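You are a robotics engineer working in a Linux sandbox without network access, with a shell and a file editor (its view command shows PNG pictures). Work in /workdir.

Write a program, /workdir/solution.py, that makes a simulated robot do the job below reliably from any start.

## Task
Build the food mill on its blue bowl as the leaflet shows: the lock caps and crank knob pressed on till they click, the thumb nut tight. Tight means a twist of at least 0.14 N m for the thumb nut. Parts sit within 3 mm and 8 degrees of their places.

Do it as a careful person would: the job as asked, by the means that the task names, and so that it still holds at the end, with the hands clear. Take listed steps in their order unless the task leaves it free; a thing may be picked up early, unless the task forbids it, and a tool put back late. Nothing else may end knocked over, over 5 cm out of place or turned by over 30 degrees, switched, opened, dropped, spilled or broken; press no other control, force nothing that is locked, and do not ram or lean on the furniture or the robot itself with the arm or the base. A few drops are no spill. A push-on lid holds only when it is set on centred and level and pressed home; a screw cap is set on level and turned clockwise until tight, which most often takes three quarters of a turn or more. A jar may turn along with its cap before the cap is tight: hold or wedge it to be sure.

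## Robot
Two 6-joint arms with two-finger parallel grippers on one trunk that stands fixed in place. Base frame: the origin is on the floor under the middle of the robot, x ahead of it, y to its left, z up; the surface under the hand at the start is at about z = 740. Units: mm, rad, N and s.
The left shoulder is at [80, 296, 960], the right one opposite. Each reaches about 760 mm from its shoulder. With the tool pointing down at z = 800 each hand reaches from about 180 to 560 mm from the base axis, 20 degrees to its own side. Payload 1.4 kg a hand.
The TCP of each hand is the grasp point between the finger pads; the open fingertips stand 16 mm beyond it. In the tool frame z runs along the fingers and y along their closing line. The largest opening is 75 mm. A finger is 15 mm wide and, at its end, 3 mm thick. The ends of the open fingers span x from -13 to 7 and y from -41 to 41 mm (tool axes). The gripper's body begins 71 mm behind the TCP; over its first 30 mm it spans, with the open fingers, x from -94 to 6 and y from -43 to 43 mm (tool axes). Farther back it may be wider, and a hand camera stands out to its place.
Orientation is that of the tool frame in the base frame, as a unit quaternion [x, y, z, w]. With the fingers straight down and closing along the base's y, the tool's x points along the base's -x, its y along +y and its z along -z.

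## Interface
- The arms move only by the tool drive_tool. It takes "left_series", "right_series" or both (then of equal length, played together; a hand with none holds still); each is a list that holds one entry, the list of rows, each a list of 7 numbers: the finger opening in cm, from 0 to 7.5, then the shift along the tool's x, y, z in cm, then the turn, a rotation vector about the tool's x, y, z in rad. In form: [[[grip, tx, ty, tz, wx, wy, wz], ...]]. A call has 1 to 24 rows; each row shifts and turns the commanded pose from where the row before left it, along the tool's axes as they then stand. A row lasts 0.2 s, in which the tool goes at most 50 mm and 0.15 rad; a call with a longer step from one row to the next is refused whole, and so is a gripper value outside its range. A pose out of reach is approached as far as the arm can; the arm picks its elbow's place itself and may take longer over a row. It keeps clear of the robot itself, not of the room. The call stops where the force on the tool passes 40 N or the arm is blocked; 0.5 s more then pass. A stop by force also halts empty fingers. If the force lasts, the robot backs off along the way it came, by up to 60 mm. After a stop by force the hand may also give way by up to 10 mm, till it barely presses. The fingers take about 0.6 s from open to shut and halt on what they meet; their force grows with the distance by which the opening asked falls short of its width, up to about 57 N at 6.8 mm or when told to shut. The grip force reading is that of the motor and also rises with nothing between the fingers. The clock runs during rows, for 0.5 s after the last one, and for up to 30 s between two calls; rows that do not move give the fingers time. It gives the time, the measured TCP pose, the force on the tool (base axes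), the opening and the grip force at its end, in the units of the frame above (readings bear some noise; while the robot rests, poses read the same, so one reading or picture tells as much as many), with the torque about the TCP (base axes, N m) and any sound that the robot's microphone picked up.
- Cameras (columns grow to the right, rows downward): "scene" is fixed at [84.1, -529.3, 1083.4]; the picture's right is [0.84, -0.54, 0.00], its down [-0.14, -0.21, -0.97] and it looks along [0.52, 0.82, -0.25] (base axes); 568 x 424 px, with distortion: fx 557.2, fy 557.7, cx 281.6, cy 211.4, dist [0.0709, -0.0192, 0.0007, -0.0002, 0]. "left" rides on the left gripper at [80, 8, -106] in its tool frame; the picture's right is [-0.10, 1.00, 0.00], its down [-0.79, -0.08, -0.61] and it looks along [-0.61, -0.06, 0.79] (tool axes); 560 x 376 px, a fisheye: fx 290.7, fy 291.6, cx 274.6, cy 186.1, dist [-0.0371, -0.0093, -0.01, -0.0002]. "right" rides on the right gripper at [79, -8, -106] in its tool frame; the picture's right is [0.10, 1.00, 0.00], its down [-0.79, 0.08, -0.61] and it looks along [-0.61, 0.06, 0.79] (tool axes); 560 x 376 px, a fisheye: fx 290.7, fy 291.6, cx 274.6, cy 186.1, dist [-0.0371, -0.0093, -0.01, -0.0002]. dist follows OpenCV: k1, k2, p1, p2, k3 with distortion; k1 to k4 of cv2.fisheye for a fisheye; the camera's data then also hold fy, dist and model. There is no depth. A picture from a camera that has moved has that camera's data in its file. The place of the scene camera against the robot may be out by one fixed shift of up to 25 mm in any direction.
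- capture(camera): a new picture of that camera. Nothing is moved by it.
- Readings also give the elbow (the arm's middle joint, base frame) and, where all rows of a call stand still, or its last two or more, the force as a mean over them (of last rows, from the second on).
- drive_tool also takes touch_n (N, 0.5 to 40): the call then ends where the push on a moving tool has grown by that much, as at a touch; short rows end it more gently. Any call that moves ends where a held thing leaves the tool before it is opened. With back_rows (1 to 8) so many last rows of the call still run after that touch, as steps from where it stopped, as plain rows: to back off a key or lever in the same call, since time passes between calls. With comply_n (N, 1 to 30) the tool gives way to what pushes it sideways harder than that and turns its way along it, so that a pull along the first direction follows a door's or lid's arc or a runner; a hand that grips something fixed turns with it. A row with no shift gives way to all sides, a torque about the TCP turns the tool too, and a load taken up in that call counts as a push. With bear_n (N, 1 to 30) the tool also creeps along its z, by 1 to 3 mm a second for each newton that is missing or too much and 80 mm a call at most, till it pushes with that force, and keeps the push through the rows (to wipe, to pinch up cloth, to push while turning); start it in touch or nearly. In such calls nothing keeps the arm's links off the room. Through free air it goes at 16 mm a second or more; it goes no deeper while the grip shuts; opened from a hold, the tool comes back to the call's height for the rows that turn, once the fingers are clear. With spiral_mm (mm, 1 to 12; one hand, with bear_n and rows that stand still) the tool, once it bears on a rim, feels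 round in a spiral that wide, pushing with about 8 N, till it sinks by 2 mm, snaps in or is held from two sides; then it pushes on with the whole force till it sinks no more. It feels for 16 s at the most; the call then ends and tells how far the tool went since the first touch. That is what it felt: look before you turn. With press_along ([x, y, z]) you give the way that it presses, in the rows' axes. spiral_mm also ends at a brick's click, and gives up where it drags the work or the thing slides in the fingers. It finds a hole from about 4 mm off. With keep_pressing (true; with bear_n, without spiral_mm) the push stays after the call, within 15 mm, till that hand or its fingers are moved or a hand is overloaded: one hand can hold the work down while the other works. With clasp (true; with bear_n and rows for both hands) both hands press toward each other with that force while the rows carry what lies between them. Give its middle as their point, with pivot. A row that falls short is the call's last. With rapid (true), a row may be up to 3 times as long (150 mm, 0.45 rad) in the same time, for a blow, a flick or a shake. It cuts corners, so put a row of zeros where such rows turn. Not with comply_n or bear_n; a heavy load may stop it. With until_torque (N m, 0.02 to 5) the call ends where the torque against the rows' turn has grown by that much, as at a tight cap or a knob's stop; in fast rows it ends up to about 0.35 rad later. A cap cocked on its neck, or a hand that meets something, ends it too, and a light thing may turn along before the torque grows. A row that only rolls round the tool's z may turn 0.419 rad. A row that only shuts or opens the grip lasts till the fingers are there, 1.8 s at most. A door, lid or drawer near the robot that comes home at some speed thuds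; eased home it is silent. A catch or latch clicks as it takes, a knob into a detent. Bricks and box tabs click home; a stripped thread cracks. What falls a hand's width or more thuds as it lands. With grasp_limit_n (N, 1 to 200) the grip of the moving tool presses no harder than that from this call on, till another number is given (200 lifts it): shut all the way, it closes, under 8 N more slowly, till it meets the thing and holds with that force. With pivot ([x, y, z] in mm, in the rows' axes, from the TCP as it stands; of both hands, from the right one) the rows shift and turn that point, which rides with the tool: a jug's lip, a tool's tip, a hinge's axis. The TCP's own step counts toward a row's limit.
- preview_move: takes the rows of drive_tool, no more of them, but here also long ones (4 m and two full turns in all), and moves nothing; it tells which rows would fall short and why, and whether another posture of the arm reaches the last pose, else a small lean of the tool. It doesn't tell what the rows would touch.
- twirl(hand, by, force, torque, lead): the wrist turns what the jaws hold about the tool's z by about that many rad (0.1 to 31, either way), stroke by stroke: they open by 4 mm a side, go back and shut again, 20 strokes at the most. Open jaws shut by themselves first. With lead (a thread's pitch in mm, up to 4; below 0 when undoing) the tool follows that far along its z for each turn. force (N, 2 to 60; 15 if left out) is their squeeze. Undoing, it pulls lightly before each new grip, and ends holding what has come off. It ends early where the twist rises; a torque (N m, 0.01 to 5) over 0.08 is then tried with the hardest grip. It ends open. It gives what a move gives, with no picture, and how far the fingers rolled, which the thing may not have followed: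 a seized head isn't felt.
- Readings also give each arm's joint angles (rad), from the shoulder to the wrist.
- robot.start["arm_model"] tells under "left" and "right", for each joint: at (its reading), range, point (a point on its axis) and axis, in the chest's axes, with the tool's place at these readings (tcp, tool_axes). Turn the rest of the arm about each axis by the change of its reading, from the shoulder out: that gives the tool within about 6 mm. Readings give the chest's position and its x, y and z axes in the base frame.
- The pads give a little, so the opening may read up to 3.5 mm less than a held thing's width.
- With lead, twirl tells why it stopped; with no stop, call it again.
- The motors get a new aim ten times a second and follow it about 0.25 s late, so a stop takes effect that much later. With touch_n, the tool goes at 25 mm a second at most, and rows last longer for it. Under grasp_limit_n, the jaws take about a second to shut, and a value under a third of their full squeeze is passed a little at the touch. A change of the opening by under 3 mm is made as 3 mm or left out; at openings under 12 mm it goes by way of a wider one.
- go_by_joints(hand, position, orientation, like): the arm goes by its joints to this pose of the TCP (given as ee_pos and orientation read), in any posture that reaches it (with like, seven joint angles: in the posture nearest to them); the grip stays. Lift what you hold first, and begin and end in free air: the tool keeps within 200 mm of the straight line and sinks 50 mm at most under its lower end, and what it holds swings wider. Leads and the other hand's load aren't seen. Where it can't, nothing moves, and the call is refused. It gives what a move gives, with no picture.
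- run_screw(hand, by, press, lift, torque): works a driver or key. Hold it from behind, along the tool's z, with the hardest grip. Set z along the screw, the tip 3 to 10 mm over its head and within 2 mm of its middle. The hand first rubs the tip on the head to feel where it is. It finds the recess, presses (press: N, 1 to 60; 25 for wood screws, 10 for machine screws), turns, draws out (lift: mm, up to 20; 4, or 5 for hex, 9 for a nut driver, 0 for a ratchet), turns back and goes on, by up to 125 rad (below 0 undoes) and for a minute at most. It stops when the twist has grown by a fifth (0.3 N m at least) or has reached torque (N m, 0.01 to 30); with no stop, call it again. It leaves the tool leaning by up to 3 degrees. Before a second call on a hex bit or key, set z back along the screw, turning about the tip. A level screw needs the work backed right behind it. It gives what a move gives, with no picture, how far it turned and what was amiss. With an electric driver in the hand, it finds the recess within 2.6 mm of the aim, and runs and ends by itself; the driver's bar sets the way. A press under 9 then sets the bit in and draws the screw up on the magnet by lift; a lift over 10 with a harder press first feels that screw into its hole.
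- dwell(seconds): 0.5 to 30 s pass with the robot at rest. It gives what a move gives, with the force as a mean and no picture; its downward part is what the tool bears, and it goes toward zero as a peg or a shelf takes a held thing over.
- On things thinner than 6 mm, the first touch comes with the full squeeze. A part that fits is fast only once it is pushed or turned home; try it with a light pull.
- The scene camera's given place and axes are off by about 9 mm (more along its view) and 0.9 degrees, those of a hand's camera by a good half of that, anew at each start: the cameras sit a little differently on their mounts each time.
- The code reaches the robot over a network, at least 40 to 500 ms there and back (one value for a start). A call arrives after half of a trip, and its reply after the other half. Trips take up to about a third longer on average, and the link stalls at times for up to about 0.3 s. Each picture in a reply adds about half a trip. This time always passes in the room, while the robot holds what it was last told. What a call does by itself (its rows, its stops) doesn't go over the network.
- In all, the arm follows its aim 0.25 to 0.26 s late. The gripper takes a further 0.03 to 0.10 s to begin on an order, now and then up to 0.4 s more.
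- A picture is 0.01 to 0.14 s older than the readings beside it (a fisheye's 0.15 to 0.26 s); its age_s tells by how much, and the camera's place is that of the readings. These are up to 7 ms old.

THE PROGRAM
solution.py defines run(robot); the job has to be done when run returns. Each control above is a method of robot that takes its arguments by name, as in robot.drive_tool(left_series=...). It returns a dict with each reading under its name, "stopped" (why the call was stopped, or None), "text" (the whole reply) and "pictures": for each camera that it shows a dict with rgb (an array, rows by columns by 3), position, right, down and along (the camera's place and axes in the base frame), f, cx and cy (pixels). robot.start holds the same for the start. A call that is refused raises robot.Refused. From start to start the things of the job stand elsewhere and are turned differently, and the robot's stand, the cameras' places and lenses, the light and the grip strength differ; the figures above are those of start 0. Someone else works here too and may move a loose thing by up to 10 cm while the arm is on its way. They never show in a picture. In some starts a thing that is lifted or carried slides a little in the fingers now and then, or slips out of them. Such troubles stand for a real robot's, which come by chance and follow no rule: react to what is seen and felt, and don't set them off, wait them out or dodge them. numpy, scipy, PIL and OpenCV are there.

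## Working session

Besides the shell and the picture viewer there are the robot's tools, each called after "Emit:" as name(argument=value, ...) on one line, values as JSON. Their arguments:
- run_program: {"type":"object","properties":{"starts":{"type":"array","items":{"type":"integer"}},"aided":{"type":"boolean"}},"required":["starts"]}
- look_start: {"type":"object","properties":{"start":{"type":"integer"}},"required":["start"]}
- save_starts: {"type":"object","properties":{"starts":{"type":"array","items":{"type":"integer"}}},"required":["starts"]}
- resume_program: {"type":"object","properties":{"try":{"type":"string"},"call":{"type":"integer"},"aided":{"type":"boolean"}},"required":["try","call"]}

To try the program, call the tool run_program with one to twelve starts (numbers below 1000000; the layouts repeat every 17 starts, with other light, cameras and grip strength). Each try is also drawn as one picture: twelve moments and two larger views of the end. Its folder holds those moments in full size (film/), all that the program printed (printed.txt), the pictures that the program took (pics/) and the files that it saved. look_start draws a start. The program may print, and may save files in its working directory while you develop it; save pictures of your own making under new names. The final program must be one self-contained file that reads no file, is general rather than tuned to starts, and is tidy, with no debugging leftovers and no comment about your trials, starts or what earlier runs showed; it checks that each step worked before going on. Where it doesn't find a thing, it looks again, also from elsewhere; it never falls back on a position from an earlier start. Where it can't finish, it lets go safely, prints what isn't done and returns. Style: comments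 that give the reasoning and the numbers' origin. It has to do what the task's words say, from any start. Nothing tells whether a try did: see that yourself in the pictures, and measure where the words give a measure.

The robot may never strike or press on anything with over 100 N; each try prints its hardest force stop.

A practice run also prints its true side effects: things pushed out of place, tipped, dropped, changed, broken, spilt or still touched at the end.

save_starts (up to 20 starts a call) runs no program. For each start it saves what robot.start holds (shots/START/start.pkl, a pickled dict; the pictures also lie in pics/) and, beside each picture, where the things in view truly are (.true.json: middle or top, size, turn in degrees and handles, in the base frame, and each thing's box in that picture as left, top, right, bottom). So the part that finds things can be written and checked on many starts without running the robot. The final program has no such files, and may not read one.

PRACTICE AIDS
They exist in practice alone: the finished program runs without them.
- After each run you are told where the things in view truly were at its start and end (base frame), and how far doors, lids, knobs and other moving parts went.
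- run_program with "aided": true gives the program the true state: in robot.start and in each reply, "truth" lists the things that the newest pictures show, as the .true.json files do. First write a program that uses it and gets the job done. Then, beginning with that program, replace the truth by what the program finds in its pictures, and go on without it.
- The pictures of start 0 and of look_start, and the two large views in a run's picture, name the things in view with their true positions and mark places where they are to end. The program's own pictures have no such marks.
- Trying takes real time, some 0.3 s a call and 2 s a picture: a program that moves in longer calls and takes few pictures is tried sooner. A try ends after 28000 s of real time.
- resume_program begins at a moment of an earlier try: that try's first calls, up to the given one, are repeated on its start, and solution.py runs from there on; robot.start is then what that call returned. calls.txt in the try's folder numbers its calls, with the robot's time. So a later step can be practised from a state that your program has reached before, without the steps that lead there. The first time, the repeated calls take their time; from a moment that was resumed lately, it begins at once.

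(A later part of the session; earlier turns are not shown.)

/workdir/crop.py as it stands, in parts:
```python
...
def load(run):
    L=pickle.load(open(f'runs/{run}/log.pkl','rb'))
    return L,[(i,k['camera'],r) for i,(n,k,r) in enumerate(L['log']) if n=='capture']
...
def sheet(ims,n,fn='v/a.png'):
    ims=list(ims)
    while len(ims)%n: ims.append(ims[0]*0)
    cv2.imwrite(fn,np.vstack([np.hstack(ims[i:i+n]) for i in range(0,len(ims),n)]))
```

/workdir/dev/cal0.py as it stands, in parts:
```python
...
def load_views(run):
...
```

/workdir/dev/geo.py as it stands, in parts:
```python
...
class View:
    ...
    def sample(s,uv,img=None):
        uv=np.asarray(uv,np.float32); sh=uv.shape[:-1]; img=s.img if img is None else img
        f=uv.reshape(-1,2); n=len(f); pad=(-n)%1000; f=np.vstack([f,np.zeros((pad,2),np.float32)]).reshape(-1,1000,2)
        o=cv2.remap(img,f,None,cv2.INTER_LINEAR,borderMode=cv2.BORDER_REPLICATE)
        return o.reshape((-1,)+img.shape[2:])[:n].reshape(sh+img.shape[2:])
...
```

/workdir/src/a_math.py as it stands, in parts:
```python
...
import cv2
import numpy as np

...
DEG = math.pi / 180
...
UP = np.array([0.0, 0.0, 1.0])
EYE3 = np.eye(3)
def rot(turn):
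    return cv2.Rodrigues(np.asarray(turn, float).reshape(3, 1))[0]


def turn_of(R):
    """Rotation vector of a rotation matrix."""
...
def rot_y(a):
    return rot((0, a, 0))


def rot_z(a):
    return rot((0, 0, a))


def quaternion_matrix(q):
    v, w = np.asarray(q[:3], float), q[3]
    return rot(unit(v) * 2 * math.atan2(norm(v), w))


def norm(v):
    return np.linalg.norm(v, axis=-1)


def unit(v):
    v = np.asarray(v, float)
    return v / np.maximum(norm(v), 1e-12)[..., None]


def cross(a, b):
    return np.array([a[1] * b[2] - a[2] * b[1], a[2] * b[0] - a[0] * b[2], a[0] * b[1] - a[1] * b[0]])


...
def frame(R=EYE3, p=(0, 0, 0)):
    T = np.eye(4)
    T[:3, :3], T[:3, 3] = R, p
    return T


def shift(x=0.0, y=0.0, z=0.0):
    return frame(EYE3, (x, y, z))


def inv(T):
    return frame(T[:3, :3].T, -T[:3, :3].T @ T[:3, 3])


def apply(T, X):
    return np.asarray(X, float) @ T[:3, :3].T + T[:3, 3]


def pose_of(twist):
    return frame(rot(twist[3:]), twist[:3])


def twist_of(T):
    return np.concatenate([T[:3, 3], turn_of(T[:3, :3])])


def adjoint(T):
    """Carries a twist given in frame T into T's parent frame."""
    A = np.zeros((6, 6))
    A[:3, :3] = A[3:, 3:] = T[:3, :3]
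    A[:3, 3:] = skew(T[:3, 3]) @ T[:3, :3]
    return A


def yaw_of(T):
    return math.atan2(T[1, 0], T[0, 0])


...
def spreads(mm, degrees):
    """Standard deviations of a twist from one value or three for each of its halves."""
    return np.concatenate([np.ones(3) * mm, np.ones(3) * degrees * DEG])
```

```bash
cd /workdir && cat > t14.py <<'E'
exec(open('dev/cal0.py').read())
exec(open('src/a_math.py').read())
from crop import sheet
from scipy.optimize import least_squares
groups=[]
for run in ('007_start1','007_start2','007_start4','007_start5','007_start7'):
    L,V,T=load_views(run)
    for side in ('left','right'): groups.append([v for v in V if v.side==side and v.opening>20])
for s in range(17):
    d=pickle.load(open(f'shots/{s}/start.pkl','rb'))
    if s not in (1,2,4,5,7):
        for side in ('left','right'): groups.append([View(d['pictures'][side],side,d)])
ZS=np.array([16,10,4,-2,-8,-16,-24,-32,-40,-48.])
ZB=np.array([16,8,0,-10,-22.])
P=np.r_[np.interp(-ZS,[-16,5,55],[3,6,24]),np.interp(-ZS,[-16,5,55],[3,6,24]),-5-(16-ZB)*.93,0,0,0,0]
def pts(P,v):
    m=1 if v.side=='left' else -1; X=[];Tn=[];O=[]
    for f,sg in enumerate((1,-1)):
        o=v.opening/2+P[27]
        z=np.arange(14,-47,-2.); y=np.interp(-z,-ZS,P[10*f:10*f+10]); x=6.5+P[25+f]*(16-z)/64
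        A=np.c_[x,m*sg*(o+y),z]; X.append(A); Tn.append(np.gradient(A,axis=0)); O.append(np.tile([0,m*sg,0],(len(z),1)))
        z=np.arange(13,-20,-2.); A=np.c_[np.interp(-z,-ZB,P[20:25]),m*sg*(o+0*z),z]; X.append(A); Tn.append(np.gradient(A,axis=0)); O.append(np.tile([0,-m*sg,0],(len(z),1)))
        A=np.array([[6.5,m*sg*(o+1.2),16],[6.5,m*sg*(o+1.8),16]]); X.append(A); Tn.append(np.gradient(A,axis=0)); O.append([[0,0,1]]*2)
    return np.vstack(X),np.vstack(Tn),np.vstack(O)
def proj(v,M,P):
    X,Tn,O=pts(P,v); Ti=inv(M); uv=v.pix(apply(Ti,X)); n=unit(v.pix(apply(Ti,X+.1*unit(Tn)))-uv)[:,::-1]*[1,-1]
    n*=np.sign(((v.pix(apply(Ti,X+.1*O))-uv)*n).sum(1))[:,None]; return uv,n
def match(v,uv,n,reach):
    s=np.arange(-reach-1,reach+1.01,.25); p=v.sample(uv[:,None]+s[None,:,None]*n[:,None],v.lin)
    g=p[:,4:]-p[:,:-4]; s=s[2:-2]; lo=p[:,:-4]
    sc=g/(lo+.02)*np.exp(-.5*(s/(.8*reach))**2); j=np.clip(sc.argmax(1),1,len(s)-2); i=np.arange(len(j))
    for _ in range(8): j=np.clip(j+(g[i,j+1]>g[i,j])-1*(g[i,j-1]>g[i,j]),1,len(s)-2)
    a,b,c=g[i,j-1],g[i,j],g[i,j+1]; off=s[j]+np.clip(.125*(a-c)/np.minimum(a-2*b+c,-1e-9),-.25,.25)
    return off,np.clip(b/(lo[i,j]+.01)/.15-.5,0,1)
Ms=[]
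for G in groups:
    for v in G: v.lin=cv2.GaussianBlur((v.rgb.astype(np.float32).mean(2)/255)**2,(0,0),.6)
    v=G[0]; M=inv(v.tool)@v.read; v.M0=M; uv,n=proj(v,M,P)
    lg=cv2.GaussianBlur(np.log(v.lin+.01),(0,0),2); gx=cv2.Sobel(lg,-1,1,0); gy=cv2.Sobel(lg,-1,0,1)
    rng=np.random.default_rng(0); c=rng.normal(size=(6000,6))*spreads(4.5,.5); X=pts(P,v)[0]; x=apply(inv(M),X)
    U=v.pix(x[None]-c[:,None,:3]-np.cross(c[:,None,3:],x[None])); sc=np.minimum(v.sample(U,gx)*n[:,0]+v.sample(U,gy)*n[:,1],2).sum(1)
    Ms.append(c[sc.argmax()])
Ms=np.array(Ms)
for reach in (8,6,4,3,2,2,2):
    obs=[]
    for G,c in zip(groups,Ms):
        o=[]
        for v in G:
            uv,n=proj(v,G[0].M0@pose_of(c),P); off,w=match(v,uv,n,reach); o.append((uv+off[:,None]*n,n,w))
        obs.append(o)
    def res(k,c,P): 
        G=groups[k]; return np.concatenate([((v.pix(apply(inv(G[0].M0@pose_of(c)),pts(P,v)[0]))-m)*n).sum(1) for v,(m,n,w) in zip(G,obs[k])])
    for it in range(3):
        n_=len(P)+6*len(groups); H=np.zeros((n_,n_)); b=np.zeros(n_); R=[]
        for k in range(len(groups)):
            r=res(k,Ms[k],P); w=np.concatenate([o[2] for o in obs[k]]); R.append(r[w>.5]); w=w/(1+(r/(reach/5))**2)/.4**2
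            J=np.array([(res(k,Ms[k],P+1e-3*e)-r)/1e-3 for e in np.eye(len(P))]+[(res(k,Ms[k]+1e-5*e,P)-r)/1e-5 for e in np.eye(6)]).T
            ix=np.r_[:len(P),len(P)+6*k+np.arange(6)]; H[np.ix_(ix,ix)]+=J.T@(J*w[:,None]); b[ix]+=J.T@(w*r)
        pri=np.r_[np.full(len(P),1e-2),np.tile(spreads(3.5,.4)**-2,len(groups))]; pri[27]=1/.05**2
        b[len(P):]+=pri[len(P):]*Ms.ravel(); b[27]+=pri[27]*P[27]
        d=-np.linalg.solve(H+np.diag(pri),b); P=P+d[:len(P)]; Ms=Ms+d[len(P):].reshape(-1,6)
    print(reach,np.median(np.abs(np.concatenate(R))))
print(P[:10],P[10:20],P[20:25],P[25:],sep='\n'); print(Ms.mean(0)/spreads(1,1),Ms.std(0)/spreads(1,1)); print(Ms[:10]/spreads(1,1)); print([round(float(np.median(np.abs(r))),2) for r in R])
ims=[]
for k in (0,3,12,21):
    v=groups[k][-1]; im=cv2.resize(np.uint8(255*(v.rgb[:,:,::-1]/255)**.6),None,fx=2,fy=2,interpolation=cv2.INTER_CUBIC)
    for p in proj(v,groups[k][0].M0@pose_of(Ms[k]),P)[0]: cv2.circle(im,tuple(np.int32(((p+.5)*2-.5)*8)),7,(0,255,0),-1,cv2.LINE_AA,3)
    ims.append(im[250:700,200:950])
sheet(ims,2); pickle.dump((P,Ms),open('fing.pkl','wb'))
E
time python t14.py
```

```text
8 0.1697704179151892
6 0.154698218700676
4 0.1544896634205175
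3 0.15604811300991148
2 0.15457258743789304
2 0.15508046991542795
2 0.1518346379989237
[ 2.62  3.66  4.72  5.8   6.71  9.25 12.73 15.99 19.36 22.64]
[ 2.65  3.68  4.71  5.79  6.67  9.24 12.67 15.95 19.25 22.54]
[ -5.75 -13.42 -19.69 -25.82 -33.52]
[-0.27  0.37  0.21  0.  ]
[-1.33  0.17  0.34  0.01  0.15  0.07] [2.86 2.73 5.94 0.28 0.32 0.34]
[[ -4.51  -1.26  -6.97   0.14   0.14  -0.14]
 [  2.41   2.21   2.72   0.14   0.43   0.04]
 [  0.82   1.01   2.92   0.4    0.27  -0.65]
 [  3.15   1.47  -3.19  -0.29   0.12   0.15]
 [  5.86   6.72 -12.8   -0.12   0.79   0.51]
 [ -3.84   0.22  -2.04  -0.24  -0.36   0.03]
 [ -4.31   1.05  -4.28  -0.44   0.42   0.3 ]
 [ -2.37   1.76   8.27   0.25   0.19   0.25]
 [ -2.85  -0.58  -8.08  -0.27   0.02   0.61]
 [  1.01   3.08  -3.03   0.36  -0.2    0.15]]
[0.15, 0.2, 0.16, 0.16, 0.15, 0.18, 0.17, 0.17, 0.13, 0.14, 0.12, 0.15, 0.12, 0.17, 0.15, 0.17, 0.15, 0.15, 0.14, 0.12, 0.15, 0.16, 0.14, 0.18, 0.13, 0.14, 0.12, 0.18, 0.14, 0.16, 0.13, 0.14, 0.15, 0.13]
real	0m12.628s
user	0m12.438s
sys	0m0.326s
```

View /workdir/v/a.png

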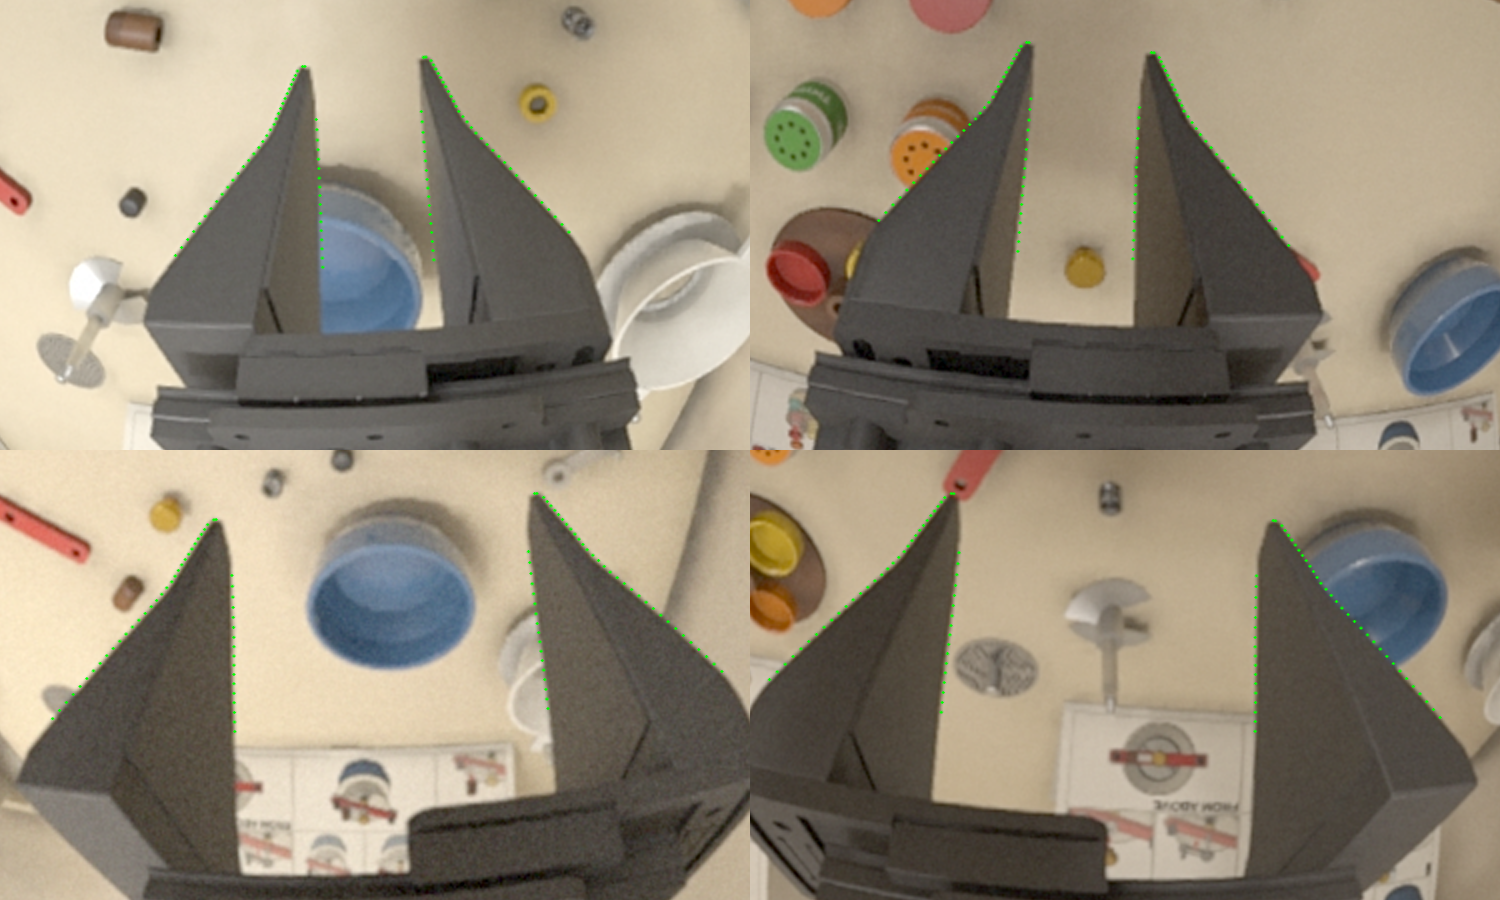

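```bash
cd /workdir && sed -i 's/^import numpy as np$/import numpy as np\nfrom scipy.spatial import ConvexHull/' src/a_math.py && cat > src/b_solids.py <<'E'
# ----------------------------------------------------------------------------------------------
# Solids. Each can list the edges that an eye may see, tell which rays it blocks, and give the
# distance of points from it. So one model serves both for seeing and for keeping clear.
# ----------------------------------------------------------------------------------------------

def sample_line(a, b, gap):
    """Evenly spaced points on a segment, with their tangents."""
    a, b = np.asarray(a, float), np.asarray(b, float)
    n = max(1, int(round(norm(b - a) / gap)))
    return a + ((np.arange(n) + 0.5) / n)[:, None] * (b - a), np.tile(unit(b - a), (n, 1))


def sample_circle(x, y, z, r, gap):
    n = int(np.clip(2 * math.pi * r / gap, 12, 96))
    a = (np.arange(n) + 0.5) * 2 * math.pi / n
    return (np.column_stack([x + r * np.cos(a), y + r * np.sin(a), np.full(n, z)]),
            np.column_stack([-np.sin(a), np.cos(a), np.zeros(n)]))


class Lathe:
    """A closed (radius, height) profile turned about a vertical axis."""

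    def __init__(self, profile, at=(0, 0), soft=()):
        self.corners = np.array(profile, float)
        self.at = np.array([at[0], at[1], 0.0])
        self.soft = soft            # corners that show no edge
        a, b = self.corners, np.roll(self.corners, -1, 0)
        off_axis = a[:, 0] + b[:, 0] > 0
        self.a, self.b = a[off_axis], b[off_axis]

    def hull_points(self):
        return np.vstack([sample_circle(*self.at[:2], z, r, 1e3)[0] for r, z in self.corners])

    def edges(self, eye, gap):
        found = [sample_circle(*self.at[:2], z, r, gap) for i, (r, z) in enumerate(self.corners)
                 if r > 0 and i not in self.soft]
        e = eye - self.at
        bearing, away = math.atan2(e[1], e[0]), max(math.hypot(e[0], e[1]), 1e-6)
        for (r0, z0), (r1, z1) in zip(self.a, self.b):
            if z1 - z0 < 1.5:
                continue
            # An outer wall's outline runs where the line of sight grazes its cone.
            cosine = (r0 + (e[2] - z0) * (r1 - r0) / (z1 - z0)) / away
            if abs(cosine) < 1:
                for a in (bearing + math.acos(cosine), bearing - math.acos(cosine)):
                    ray = np.array([math.cos(a), math.sin(a), 0])
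                    found.append(sample_line(self.at + r0 * ray + z0 * UP, self.at + r1 * ray + z1 * UP, gap))
        return found

    def blocks(self, origin, direction, length):
        ox, oy, oz = (origin - self.at).T[:, :, None]
        dx, dy, dz = direction.T[:, :, None]
        (r0, z0), (r1, z1) = self.a.T, self.b.T
        flat, far = z0 == z1, length[:, None]
        near = 0.4                  # so that a point isn't hidden by its own surface
        with np.errstate(all='ignore'):
            t = (z0[flat] - oz) / dz
            r = np.hypot(ox + t * dx, oy + t * dy)
            hit = ((t > near) & (t < far) & ((r - r0[flat]) * (r - r1[flat]) < 0)).any(1)
            r0, z0, r1, z1 = r0[~flat], z0[~flat], r1[~flat], z1[~flat]
            slope = (r1 - r0) / (z1 - z0)
            m, n = r0 + slope * (oz - z0), slope * dz
            a, b, c = dx * dx + dy * dy - n * n, ox * dx + oy * dy - m * n, ox * ox + oy * oy - m * m
            # A ray that only grazes (chord under 0.8 mm) belongs to the outline.
            root = np.sqrt(np.where(b * b - a * c > (near * a) ** 2, b * b - a * c, np.nan))
            for t in ((root - b) / a, (-root - b) / a):
                z = oz + t * dz
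                hit |= ((t > near) & (t < far) & ((z - z0) * (z - z1) < 0)).any(1)
        return hit

    def distance(self, X):
        X = X - self.at
        p = np.column_stack([np.hypot(X[:, 0], X[:, 1]), X[:, 2]])[:, None]
        side, to = self.b - self.a, p - self.a
        t = np.clip((to * side).sum(2) / (side * side).sum(1), 0, 1)
        d = norm(to - t[..., None] * side).min(1)
        with np.errstate(all='ignore'):
            level = to[..., 1] / side[:, 1]
            crossings = (((self.a[:, 1] > p[..., 1]) != (self.b[:, 1] > p[..., 1]))
                         & (level * side[:, 0] > to[..., 0])).sum(1)
        return np.where(crossings % 2 == 1, -d, d)


class Hull:
    """The convex hull of some points; its visible edges are given as segments and circles."""

    def __init__(self, points, lines=(), circles=(), grow=0.0):
        self.points, self.lines, self.circles = np.array(points, float), lines, circles
        planes = ConvexHull(self.points).equations
        planes = planes[np.unique(planes.round(5), axis=0, return_index=True)[1]]
        self.normals, self.offsets = planes[:, :3], grow - planes[:, 3]

    def hull_points(self):
        return self.points

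    def edges(self, eye, gap):
        return ([sample_line(a, b, gap) for a, b in self.lines]
                + [sample_circle(*circle, gap) for circle in self.circles])

    def blocks(self, origin, direction, length):
        rate = direction @ self.normals.T
        rate[np.abs(rate) < 1e-9] = 1e-9
        t = (self.offsets + 1e-6 - origin @ self.normals.T) / rate
        enters = np.maximum(np.where(rate < 0, t, -np.inf).max(1), 0)
        return np.minimum(np.where(rate > 0, t, np.inf).min(1), length) > enters + 0.4

    def distance(self, X):
        """Exact in front of a face, too small (so on the safe side) off a corner."""
        return (X @ self.normals.T - self.offsets).max(1)


def prism(outline, z0, z1, holes=(), seams=()):
    """A convex outline drawn up from z0 to z1. Seams are sides that merge into another solid."""
    lines = []
    for i, a in enumerate(outline):
        b = outline[(i + 1) % len(outline)]
        if i not in seams:
            lines += [((*a, z0), (*b, z0)), ((*a, z1), (*b, z1))]
            if (i - 1) % len(outline) not in seams:
                lines.append(((*a, z0), (*a, z1)))
    return Hull([(*a, z) for a in outline for z in (z0, z1)], lines, [(x, 0, z1, r) for x, r in holes])


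def bar(x0, x1, half, z0, z1, holes=(), seams=()):
    """A box along x; its sides 1 and 3 are the ends at x1 and x0."""
    return prism([(x0, -half), (x1, -half), (x1, half), (x0, half)], z0, z1, holes, seams)


def rod(r, z0, z1, at=(0, 0), soft=()):
    return Lathe([(0, z0), (r, z0), (r, z1), (0, z1)], at, soft)


def tube(bore, r, z0, z1):
    return Lathe([(bore, z0), (r, z0), (r, z1), (bore, z1)])


class Shape:
    """A union of solids."""

    def __init__(self, *solids):
        self.solids = solids
        self.points = np.vstack([s.hull_points() for s in solids])
        low, high = self.points.min(0), self.points.max(0)
        self.middle, self.height = (low + high) / 2, high[2]
        self.radius = norm(self.points - self.middle).max()
        self.spread = norm(self.points[:, :2] - self.middle[:2]).max()

    def edges(self, eye, gap):
        found = [e for s in self.solids for e in s.edges(eye, gap)]
        return np.vstack([e[0] for e in found]), np.vstack([e[1] for e in found])

    def hides(self, X, eye):
        """Which of the points X the shape hides from the eye (all in the shape's frame)."""
        length = norm(eye - X)
        direction = (eye - X) / length[:, None]
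        along = np.clip(((self.middle - X) * direction).sum(1), 0, length)
        near = np.flatnonzero(norm(X + along[:, None] * direction - self.middle) < self.radius + 2)
        hidden = np.zeros(len(X), bool)
        for solid in self.solids:
            if len(near):
                hit = solid.blocks(X[near], direction[near], length[near])
                hidden[near[hit]] = True
                near = near[~hit]
        return hidden

    def clearance(self, X, enough):
        """Least distance of the points X from the shape, up to 'enough'."""
        X = X[norm(X - self.middle) < self.radius + enough]
        return min([enough] + [s.distance(X).min() for s in self.solids]) if len(X) else enough


E
cat > src/e_kin.py <<'E'
# ----------------------------------------------------------------------------------------------
# The arm's kinematics, and a model of how its true pose differs from its readings.
# ----------------------------------------------------------------------------------------------

JOINTS = [0, 1, 3, 4, 5, 6]         # the third of the seven readings belongs to no joint


class Chain:
    """One arm. Its errors are 6 joint offsets, 4 bendings under weight, 3 link lengths and the
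    shift (3) and tilt (2) of its foot. Their spreads are set to cover the 2 to 6 degrees and
    few millimetres that the robot's description gives."""

    SPREAD = np.array([0.6 * DEG] + [1.8 * DEG] * 5 + [0.15 * DEG, 0.2 * DEG, 0.5 * DEG, 1.0 * DEG]
                      + [1.5] * 3 + [5.0, 3.0, 3.0] + [0.5 * DEG, 0.8 * DEG])
    MASS = [1.3, 1.0, 0.4, 0.4, 0.7]        # rough kg of the links; only their ratio matters

    def __init__(self, model, chest):
        self.zero = np.array(model['at'])[JOINTS]
        self.limits = np.array(model['range'])[JOINTS]
        self.points = np.array(model['point'])[JOINTS] + chest
        self.axes = unit(np.array(model['axis'])[JOINTS])
        u, _, vt = np.linalg.svd(np.array(model['tool_axes']).T)
        self.tool = frame(u @ vt, np.array(model['tcp']) + chest)
        self.foot = self.points[0]

    def forward(self, q):
        """The tool's pose, and a point on each joint's axis with the axis."""
        R, t = EYE3, np.zeros(3)
        points, axes = np.empty((6, 3)), np.empty((6, 3))
        for i in range(6):
            points[i], axes[i] = R @ self.points[i] + t, R @ self.axes[i]
            R = R @ rot(self.axes[i] * (q[i] - self.zero[i]))
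            t = points[i] - R @ self.points[i]
        return frame(R, t) @ self.tool, points, axes

    def pose(self, q):
        return self.forward(q)[0]

    def solve(self, T, q):
        """Joint angles near q that give the pose T, or None if it is out of reach."""
        q = np.array(q, float)
        lever = 200.0               # weighs a turn against a shift
        for _ in range(30):
            now, points, axes = self.forward(q)
            miss = np.concatenate([T[:3, 3] - now[:3, 3], lever * turn_of(T[:3, :3] @ now[:3, :3].T)])
            if miss @ miss < 1e-4:
                return q
            J = np.vstack([cross(axes.T, (now[:3, 3] - points).T), lever * axes.T])
            step = np.linalg.solve(J.T @ J + 4 * np.eye(6), J.T @ miss)
            q += step * min(1.0, 0.5 / np.abs(step).max())
        return None

    def guess(self, T):
        """A posture with the elbow up that points at T, for 'solve' to start from."""
        heading = math.atan2(T[1, 3] - self.foot[1], T[0, 3] - self.foot[0])
        local = rot_z(-heading) @ T[:3, :3]
        pitch = math.atan2(local[0, 2], -local[2, 2])
        roll = yaw_of(rot_y(pitch) @ local @ np.diag([-1.0, 1.0, -1.0]))
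        return np.array([-heading, 0.8, 1.2, float(np.clip(1.1 - pitch, -1.2, 1.4)), math.pi / 2, roll])

    def room(self, q):
        """Least distance of the joints from their limits."""
        return -1.0 if q is None else np.minimum(q - self.limits[:, 0], self.limits[:, 1] - q).min()

    def correction(self, q, errors):
        """The motion that takes the tool as read to the tool as it is, and how that varies
        with the errors (as twists in the base frame)."""
        read, points, axes = self.forward(q)
        weights = [(points[1] + points[2]) / 2, (points[2] + points[3]) / 2, points[4], points[5],
                   apply(read, (-40, 0, -100))]
        load = np.array([sum(axes[i] @ cross(weights[k] - points[i], -9.81e-3 * self.MASS[k] * UP)
                             for k in range(i - 1, 5)) for i in range(1, 5)])
        bent = q + errors[:6]
        bent[1:5] += errors[6:10] * load
        true, points, axes = self.forward(bent)
        links = unit(points[2:5] - points[1:4])
        true[:3, 3] += errors[10:13] @ links
        foot = shift(*(self.foot + errors[13:16])) @ frame(rot((*errors[16:], 0))) @ shift(*-self.foot)
        J = np.zeros((6, 18))
        J[:3, :6], J[3:, :6] = cross(points.T, axes.T), axes.T
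        J[:, 6:10] = J[:, 1:5] * load
        J[:3, 10:13] = links.T
        J[:, 13:] = adjoint(shift(*self.foot))[:, :5]
        return foot @ true @ inv(read), J


E
cat > dev/x1.py <<'E'
import pickle
np.set_printoptions(precision=2,suppress=True,linewidth=200)
DOWN=np.diag([-1.,1,-1])
def run(robot):
    last=dict(robot.start); side='left'
    K=Chain(robot.start['arm_model'][side],np.array([0,0,960.]))
    def read(): return frame(quaternion_matrix(last[side+'_orientation']),last[side+'_ee_pos'])
    def qread(): return K.solve(read(),np.array(last[side+'_joint angles'])[JOINTS])
    cq=[qread()]; LOG=[]
    def send(q,wait=0,n=None):
        a=K.pose(cq[0]); b=K.pose(q); tw=twist_of(inv(a)@b)
        n=n or int(np.ceil(max(norm(tw[:3])/35,norm(tw[3:])/.12,.1)))
        P=[K.pose(cq[0]+(q-cq[0])*i/n) for i in range(n+1)]
        rows=[[3.0]+[float(x) for x in twist_of(inv(a)@b)*[.1,.1,.1,1,1,1]] for a,b in zip(P,P[1:])]+[[3.0,0,0,0,0,0,0]]*wait
        r=robot.drive_tool(**{side+'_series':[rows]}); last.update(r); cq[0]=q
        LOG.append((q,wait,qread(),r['clock'],np.array(r[side+'_joint angles'])[JOINTS],r[side+'_wrist_force']))
    rng=np.random.default_rng(1)
    for mode in range(6):
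      for k in range(3):
        T=frame(rot_z(rng.uniform(-.5,.2))@rot_y(-rng.uniform(.35,.6))@DOWN,[rng.uniform(380,480),rng.uniform(100,300),rng.uniform(880,930)])
        q=K.solve(T,K.guess(T)); wait=(0,2,0,2,4,1)[mode]; gain=(1,1,.6,.6,1,1)[mode]
        send(q,wait); out=[]
        for it in range(6):
            e=twist_of(inv(T)@read()); out.append('%.1f/%.1f'%(norm(e[:3]),norm(e[3:])/DEG))
            if k==0: print('     lag',(cq[0]-qread())/DEG,'err',(q-qread())/DEG,last['clock'])
            send(cq[0]+gain*(q-qread()),wait)
        print('wait',wait,'gain',gain,out)
    pickle.dump(LOG,open('servo.pkl','wb'))
E
cat src/a_math.py src/e_kin.py dev/x1.py > solution.py
```

```text
(no output)
```

Emit:
run_program(starts=[0])

```text
start 0: the program ran to its end; ended at 163 s after 126 calls; force stops 0; side effects: none; picture: runs/008_start0/film.png
truly, at the start (base frame, mm): mill bowl middle [525.0, 252.0, 771.0], turned -91.0 degrees; mill hopper middle [553.0, 457.0, 786.0], turned -79.0 degrees; sieve disc middle [614.0, -77.0, 754.0], turned -123.0 degrees; mill rotor middle [570.0, 109.0, 790.0], turned -51.0 degrees; rotor spring middle [348.0, 419.0, 750.0], turned 7.0 degrees; spring collar middle [342.0, 238.0, 745.0], turned -31.0 degrees; mill bridge middle [449.0, -15.0, 745.0], turned 49.0 degrees; mill crank middle [382.0, 536.0, 753.0], turned 162.0 degrees; lock cap middle [413.0, 94.0, 748.0], turned 126.0 degrees; lock cap middle [384.0, 294.0, 748.0], turned 119.0 degrees; thumb nut middle [409.0, 190.0, 751.0], turned 179.0 degrees; crank knob middle [300.0, 105.0, 751.0], turned -149.0 degrees; red tin lid middle [324.0, -165.0, 746.0], turned -91.0 degrees; annatto tin middle [409.0, -166.0, 764.0], turned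 -91.0 degrees; orange tin lid middle [322.0, -245.0, 746.0], turned -91.0 degrees; thyme tin middle [407.0, -246.0, 764.0], turned -91.0 degrees
truly, at the end (base frame, mm): mill bowl middle [525.0, 252.0, 771.0], turned -91.0 degrees; mill hopper middle [553.0, 457.0, 786.0], turned -79.0 degrees; sieve disc middle [614.0, -77.0, 754.0], turned -123.0 degrees; mill rotor middle [570.0, 109.0, 790.0], turned -51.0 degrees; rotor spring middle [348.0, 419.0, 750.0], turned 7.0 degrees; spring collar middle [342.0, 238.0, 745.0], turned -31.0 degrees; mill bridge middle [449.0, -15.0, 745.0], turned 49.0 degrees; mill crank middle [382.0, 536.0, 753.0], turned 162.0 degrees; lock cap middle [413.0, 94.0, 748.0], turned 126.0 degrees; lock cap middle [384.0, 294.0, 748.0], turned 119.0 degrees; thumb nut middle [409.0, 190.0, 751.0], turned 179.0 degrees; crank knob middle [300.0, 105.0, 751.0], turned -149.0 degrees; red tin lid middle [324.0, -165.0, 746.0], turned -91.0 degrees; annatto tin middle [409.0, -166.0, 764.0], turned -91.0 degrees; orange tin lid middle [322.0, -245.0, 746.0], turned -91.0 degrees; thyme tin middle [407.0, -246.0, 764.0], turned -91.0 degrees
['4.6/1.5', '0.6/0.1', '0.3/0.2', '0.3/0.2', '0.3/0.2', '3.4/0.6']
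     lag [-0.03  0.26 -0.03  0.37 -0.52 -0.64] err [-0.03  0.26 -0.03  0.37 -0.52 -0.64] 73.3
     lag [-0.03  0.02  0.33 -0.   -0.35 -0.56] err [-0.01 -0.13  0.35 -0.22 -0.04 -0.18] 74.6
     lag [ 0.02 -0.07  0.49 -0.17 -0.31 -0.64] err [ 0.05 -0.14  0.3  -0.26  0.02 -0.15] 75.9
     lag [-0.   -0.17  0.68 -0.36 -0.43 -0.76] err [-0.01 -0.16  0.31 -0.29 -0.11 -0.18] 77.3
     lag [-0.02 -0.24  0.59 -0.41 -0.47 -0.42] err [-0.02 -0.14  0.03 -0.17 -0.08  0.26] 78.6
     lag [-0.06 -0.37  0.65 -0.5  -0.5  -0.17] err [-0.04 -0.18  0.07 -0.16 -0.06  0.36] 79.9
wait 2 gain 0.6 ['2.9/1.0', '1.1/0.2', '0.5/0.2', '0.4/0.2', '1.2/0.4', '1.2/0.5']
wait 2 gain 0.6 ['0.7/0.9', '1.5/0.5', '0.6/0.1', '0.5/0.1', '0.6/0.2', '0.2/0.4']
wait 2 gain 0.6 ['1.9/1.1', '1.5/0.5', '0.6/0.0', '0.5/0.1', '0.3/0.2', '0.2/0.1']
     lag [-0.08  0.27 -0.14  0.34  0.19  0.35] err [-0.08  0.27 -0.14  0.34  0.19  0.35] 103.5
     lag [0.03 0.08 0.14 0.03 0.37 0.54] err [ 0.12 -0.19  0.28 -0.31  0.18  0.19] 105.2
     lag [ 0.16 -0.13  0.44 -0.29  0.56  0.74] err [ 0.12 -0.21  0.3  -0.32  0.18  0.2 ] 106.9
     lag [-0.01 -0.19  0.   -0.46  0.23  0.28] err [-0.17 -0.06 -0.44 -0.17 -0.33 -0.47] 108.6
     lag [ 0.02 -0.18 -0.17 -0.5   0.05 -0.15] err [ 0.03  0.01 -0.18 -0.04 -0.17 -0.43] 110.4
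     lag [ 0.01 -0.05 -0.3  -0.37 -0.22 -0.47] err [-0.    0.14 -0.13  0.13 -0.27 -0.32] 112.1
wait 4 gain 1 ['1.8/0.7', '0.4/0.3', '0.4/0.3', '4.1/0.8', '1.5/0.5', '0.6/0.4']
wait 4 gain 1 ['2.5/1.1', '1.4/0.3', '0.9/0.2', '1.1/0.4', '3.6/0.6', '1.7/0.2']
wait 4 gain 1 ['3.0/0.9', '1.1/0.2', '0.8/0.2', '0.5/0.2', '0.4/0.2', '0.8/0.3']
     lag [-0.01 -0.19  0.01  0.36 -0.66 -0.72] err [-0.01 -0.19  0.01  0.36 -0.66 -0.72] 139.9
     lag [ 0.01 -0.37  0.05  0.27 -0.7  -0.58] err [ 0.02 -0.18  0.04 -0.09 -0.04  0.14] 141.0
     lag [-0.05 -0.36  0.11  0.06 -0.59 -0.3 ] err [-0.06  0.02  0.06 -0.21  0.11  0.28] 142.1
     lag [-0.09 -0.16 -0.   -0.02 -0.58 -0.11] err [-0.04  0.2  -0.11 -0.08  0.01  0.19] 143.2
     lag [ 0.13 -0.2   0.18 -0.33 -0.27  0.18] err [ 0.22 -0.04  0.18 -0.31  0.31  0.29] 144.3
     lag [ 0.14 -0.16  0.21 -0.55 -0.04  0.38] err [ 0.01  0.04  0.02 -0.21  0.23  0.2 ] 145.4
wait 1 gain 1 ['2.1/1.0', '1.2/0.2', '0.8/0.4', '1.0/0.2', '1.0/0.2', '0.9/0.3']
wait 1 gain 1 ['2.4/1.1', '0.8/0.4', '1.0/0.6', '1.6/0.4', '3.2/0.5', '2.1/0.4']
wait 1 gain 1 ['4.1/1.3', '0.2/0.3', '1.4/0.4', '0.6/0.3', '1.8/0.4', '1.6/0.1']
```

```bash
cd /workdir && head -42 runs/008_start0/printed.txt; python - <<'E'
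import pickle,numpy as np
np.set_printoptions(precision=2,suppress=True,linewidth=200)
L=pickle.load(open('runs/008_start0/servo.pkl','rb')); D=np.pi/180
q=np.array([l[4] for l in L])/D; qi=np.array([l[2] for l in L])/D; c=np.array([l[0] for l in L])/D
print('ik-vs-joint',(qi-q).mean(0),(qi-q).std(0))
for j in (1,2,3):
  print('joint',j)
  for k in range(21,63,7): print('  ',' '.join('(%5.2f %5.2f)'%(c[i,j]-c[k,j],q[i,j]-c[k,j]) for i in range(k,k+7)))
E
```

```text
     lag [-0.14 -0.14  0.01 -3.16 -0.73 -1.16] err [-0.14 -0.14  0.01 -3.16 -0.73 -1.16] 1.6
     lag [-0.12 -0.05 -0.12 -0.85 -0.62 -0.71] err [ 0.02  0.09 -0.13  2.31  0.11  0.45] 2.6
     lag [-0.03  0.18 -0.31  0.89 -0.35 -0.11] err [ 0.09  0.23 -0.2   1.75  0.27  0.6 ] 3.6
     lag [ 0.11  0.22 -0.15  0.92  0.01  0.3 ] err [0.14 0.04 0.16 0.02 0.36 0.41] 4.5
     lag [-0.1   0.24 -0.01  0.52  0.15  0.44] err [-0.21  0.02  0.15 -0.4   0.14  0.14] 5.4
     lag [0.01 0.26 0.06 0.21 0.34 0.41] err [ 0.11  0.02  0.07 -0.31  0.19 -0.03] 6.3
wait 0 gain 1 ['13.9/3.6', '9.2/2.3', '6.8/1.9', '1.6/0.5', '1.7/0.5', '0.8/0.3']
wait 0 gain 1 ['3.5/1.2', '0.1/0.5', '1.9/0.6', '1.9/0.4', '1.9/0.5', '0.5/0.4']
wait 0 gain 1 ['3.0/1.2', '1.1/0.3', '1.4/0.7', '1.4/0.5', '1.3/0.5', '1.3/0.2']
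     lag [ 0.17  0.24 -0.25  0.68  0.51  0.65] err [ 0.17  0.24 -0.25  0.68  0.51  0.65] 22.7
     lag [ 0.15 -0.06  0.2   0.21  0.55  0.54] err [-0.02 -0.3   0.44 -0.47  0.04 -0.11] 24.0
     lag [ 0.07 -0.15  0.18 -0.08  0.38  0.53] err [-0.08 -0.09 -0.02 -0.29 -0.17 -0.01] 25.3
     lag [ 0.02 -0.32  0.22 -0.49  0.12  0.44] err [-0.05 -0.17  0.04 -0.41 -0.25 -0.09] 26.6
     lag [-0.06 -0.29  0.2  -0.66 -0.05  0.21] err [-0.08  0.03 -0.01 -0.17 -0.18 -0.23] 28.0
     lag [ 0.03 -0.33  0.3  -0.61 -0.18 -0.08] err [ 0.09 -0.04  0.1   0.05 -0.12 -0.29] 29.3
wait 2 gain 1 ['1.9/0.9', '0.4/0.3', '1.7/0.4', '2.1/0.6', '0.7/0.3', '1.1/0.4']
wait 2 gain 1 ['3.2/0.8', '1.0/0.2', '1.4/0.3', '0.4/0.2', '0.4/0.2', '3.2/0.6']
wait 2 gain 1 ['2.4/1.2', '1.1/0.4', '0.8/0.4', '1.2/0.5', '2.1/0.4', '0.7/0.2']
     lag [-0.35  0.07  0.03  0.43 -1.53 -1.93] err [-0.35  0.07  0.03  0.43 -1.53 -1.93] 52.3
     lag [-0.19 -0.29  0.62 -0.01 -0.76 -0.94] err [ 0.02 -0.33  0.6  -0.27  0.15  0.21] 53.2
     lag [-0.09 -0.4   0.24 -0.19 -0.3  -0.33] err [ 0.1  -0.24 -0.13 -0.29  0.52  0.7 ] 54.1
     lag [-0.04 -0.5   0.35 -0.26 -0.14 -0.02] err [ 0.09 -0.2   0.06 -0.19  0.37  0.59] 55.2
     lag [-0.01 -0.59  0.41 -0.44  0.07  0.32] err [ 0.07 -0.17  0.08 -0.25  0.36  0.58] 56.1
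     lag [-0.13 -0.37  0.31 -0.5   0.25  0.63] err [-0.1   0.15 -0.07 -0.16  0.32  0.54] 57.0
wait 0 gain 0.6 ['2.3/2.2', '1.9/0.2', '3.3/1.0', '1.3/0.7', '1.1/0.7', '1.5/0.7']
wait 0 gain 0.6 ['3.0/2.3', '0.5/0.5', '0.3/0.6', '0.3/0.6', '0.3/0.6', '0.3/0.5']
wait 0 gain 0.6 ['4.6/1.5', '0.6/0.1', '0.3/0.2', '0.3/0.2', '0.3/0.2', '3.4/0.6']
     lag [-0.03  0.26 -0.03  0.37 -0.52 -0.64] err [-0.03  0.26 -0.03  0.37 -0.52 -0.64] 73.3
     lag [-0.03  0.02  0.33 -0.   -0.35 -0.56] err [-0.01 -0.13  0.35 -0.22 -0.04 -0.18] 74.6
     lag [ 0.02 -0.07  0.49 -0.17 -0.31 -0.64] err [ 0.05 -0.14  0.3  -0.26  0.02 -0.15] 75.9
     lag [-0.   -0.17  0.68 -0.36 -0.43 -0.76] err [-0.01 -0.16  0.31 -0.29 -0.11 -0.18] 77.3
     lag [-0.02 -0.24  0.59 -0.41 -0.47 -0.42] err [-0.02 -0.14  0.03 -0.17 -0.08  0.26] 78.6
     lag [-0.06 -0.37  0.65 -0.5  -0.5  -0.17] err [-0.04 -0.18  0.07 -0.16 -0.06  0.36] 79.9
wait 2 gain 0.6 ['2.9/1.0', '1.1/0.2', '0.5/0.2', '0.4/0.2', '1.2/0.4', '1.2/0.5']
wait 2 gain 0.6 ['0.7/0.9', '1.5/0.5', '0.6/0.1', '0.5/0.1', '0.6/0.2', '0.2/0.4']
wait 2 gain 0.6 ['1.9/1.1', '1.5/0.5', '0.6/0.0', '0.5/0.1', '0.3/0.2', '0.2/0.1']
     lag [-0.08  0.27 -0.14  0.34  0.19  0.35] err [-0.08  0.27 -0.14  0.34  0.19  0.35] 103.5
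     lag [0.03 0.08 0.14 0.03 0.37 0.54] err [ 0.12 -0.19  0.28 -0.31  0.18  0.19] 105.2
     lag [ 0.16 -0.13  0.44 -0.29  0.56  0.74] err [ 0.12 -0.21  0.3  -0.32  0.18  0.2 ] 106.9
     lag [-0.01 -0.19  0.   -0.46  0.23  0.28] err [-0.17 -0.06 -0.44 -0.17 -0.33 -0.47] 108.6
     lag [ 0.02 -0.18 -0.17 -0.5   0.05 -0.15] err [ 0.03  0.01 -0.18 -0.04 -0.17 -0.43] 110.4
     lag [ 0.01 -0.05 -0.3  -0.37 -0.22 -0.47] err [-0.    0.14 -0.13  0.13 -0.27 -0.32] 112.1
ik-vs-joint [ 0.01 -0.03 -0.    0.01 -0.    0.  ] [0.04 0.06 0.07 0.08 0.07 0.06]
joint 1
   ( 0.00 -0.20) ( 0.24  0.31) (-0.06  0.20) (-0.15  0.20) (-0.32  0.09) (-0.29  0.03) (-0.33  0.03)
   ( 0.00  0.61) (-0.54 -0.30) (-0.23 -0.19) (-0.01 -0.02) (-0.03 -0.02) (-0.07 -0.02) (-0.07 -0.02)
   ( 0.00  0.26) (-0.39 -0.02) (-0.46 -0.02) (-0.35 -0.14) (-0.20 -0.02) (-0.16 -0.14) (-0.04  0.15)
   ( 0.00 -0.02) ( 0.04  0.27) (-0.16  0.21) (-0.30  0.21) (-0.42  0.21) (-0.52 -0.08) (-0.43 -0.08)
   ( 0.00 -0.25) ( 0.19  0.03) ( 0.19  0.15) ( 0.10  0.15) ( 0.04  0.15) (-0.03  0.15) (-0.10  0.03)
   ( 0.00  0.44) (-0.27  0.04) (-0.28  0.04) (-0.23  0.04) (-0.19  0.04) (-0.15  0.04) (-0.15  0.04)
joint 2
   ( 0.00  0.17) (-0.25 -0.40) ( 0.20 -0.11) ( 0.18  0.00) ( 0.22 -0.11) ( 0.20  0.00) ( 0.30  0.12)
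   ( 0.00 -0.59) ( 0.55  0.21) ( 0.32  0.21) ( 0.12 -0.19) ( 0.25 -0.19) ( 0.41  0.44) ( 0.07 -0.08)
   ( 0.00 -0.11) ( 0.24  0.00) ( 0.30  0.23) ( 0.08  0.12) (-0.07 -0.17) ( 0.13  0.12) ( 0.07 -0.11)
   ( 0.00 -0.07) ( 0.02 -0.52) ( 0.38  0.28) ( 0.30 -0.07) ( 0.33 -0.07) ( 0.38  0.05) ( 0.34  0.16)
   ( 0.00 -0.12) ( 0.02 -0.01) ( 0.07 -0.01) ( 0.20 -0.12) ( 0.25 -0.12) ( 0.31 -0.12) ( 0.39  0.28)
   ( 0.00 -0.40) ( 0.31  0.06) ( 0.27  0.06) ( 0.15  0.17) ( 0.04  0.17) (-0.08 -0.34) ( 0.12  0.00)
joint 3
   ( 0.00 -0.63) ( 0.68  0.34) ( 0.21  0.34) (-0.08  0.34) (-0.49  0.28) (-0.66 -0.12) (-0.61 -0.23)
   ( 0.00 -0.17) ( 0.16 -0.17) ( 0.25  0.05) ( 0.18  0.17) ( 0.01  0.17) (-0.15  0.17) (-0.34  0.17)
   ( 0.00  0.29) (-0.44  0.12) (-0.64 -0.39) (-0.24 -0.39) ( 0.16 -0.11) ( 0.20 -0.11) ( 0.15 -0.11)
   ( 0.00 -0.35) ( 0.26  0.17) ( 0.10  0.17) (-0.08  0.17) (-0.19  0.17) (-0.34  0.17) (-0.44  0.05)
   ( 0.00  0.56) (-0.28  0.10) (-0.37  0.10) (-0.51  0.10) (-0.59  0.10) (-0.68  0.10) (-0.77 -0.30)
   ( 0.00  1.23) (-0.83 -0.08) (-0.79 -0.26) (-0.61 -0.26) (-0.43 -0.26) (-0.25 -0.26) (-0.10 -0.26)
```

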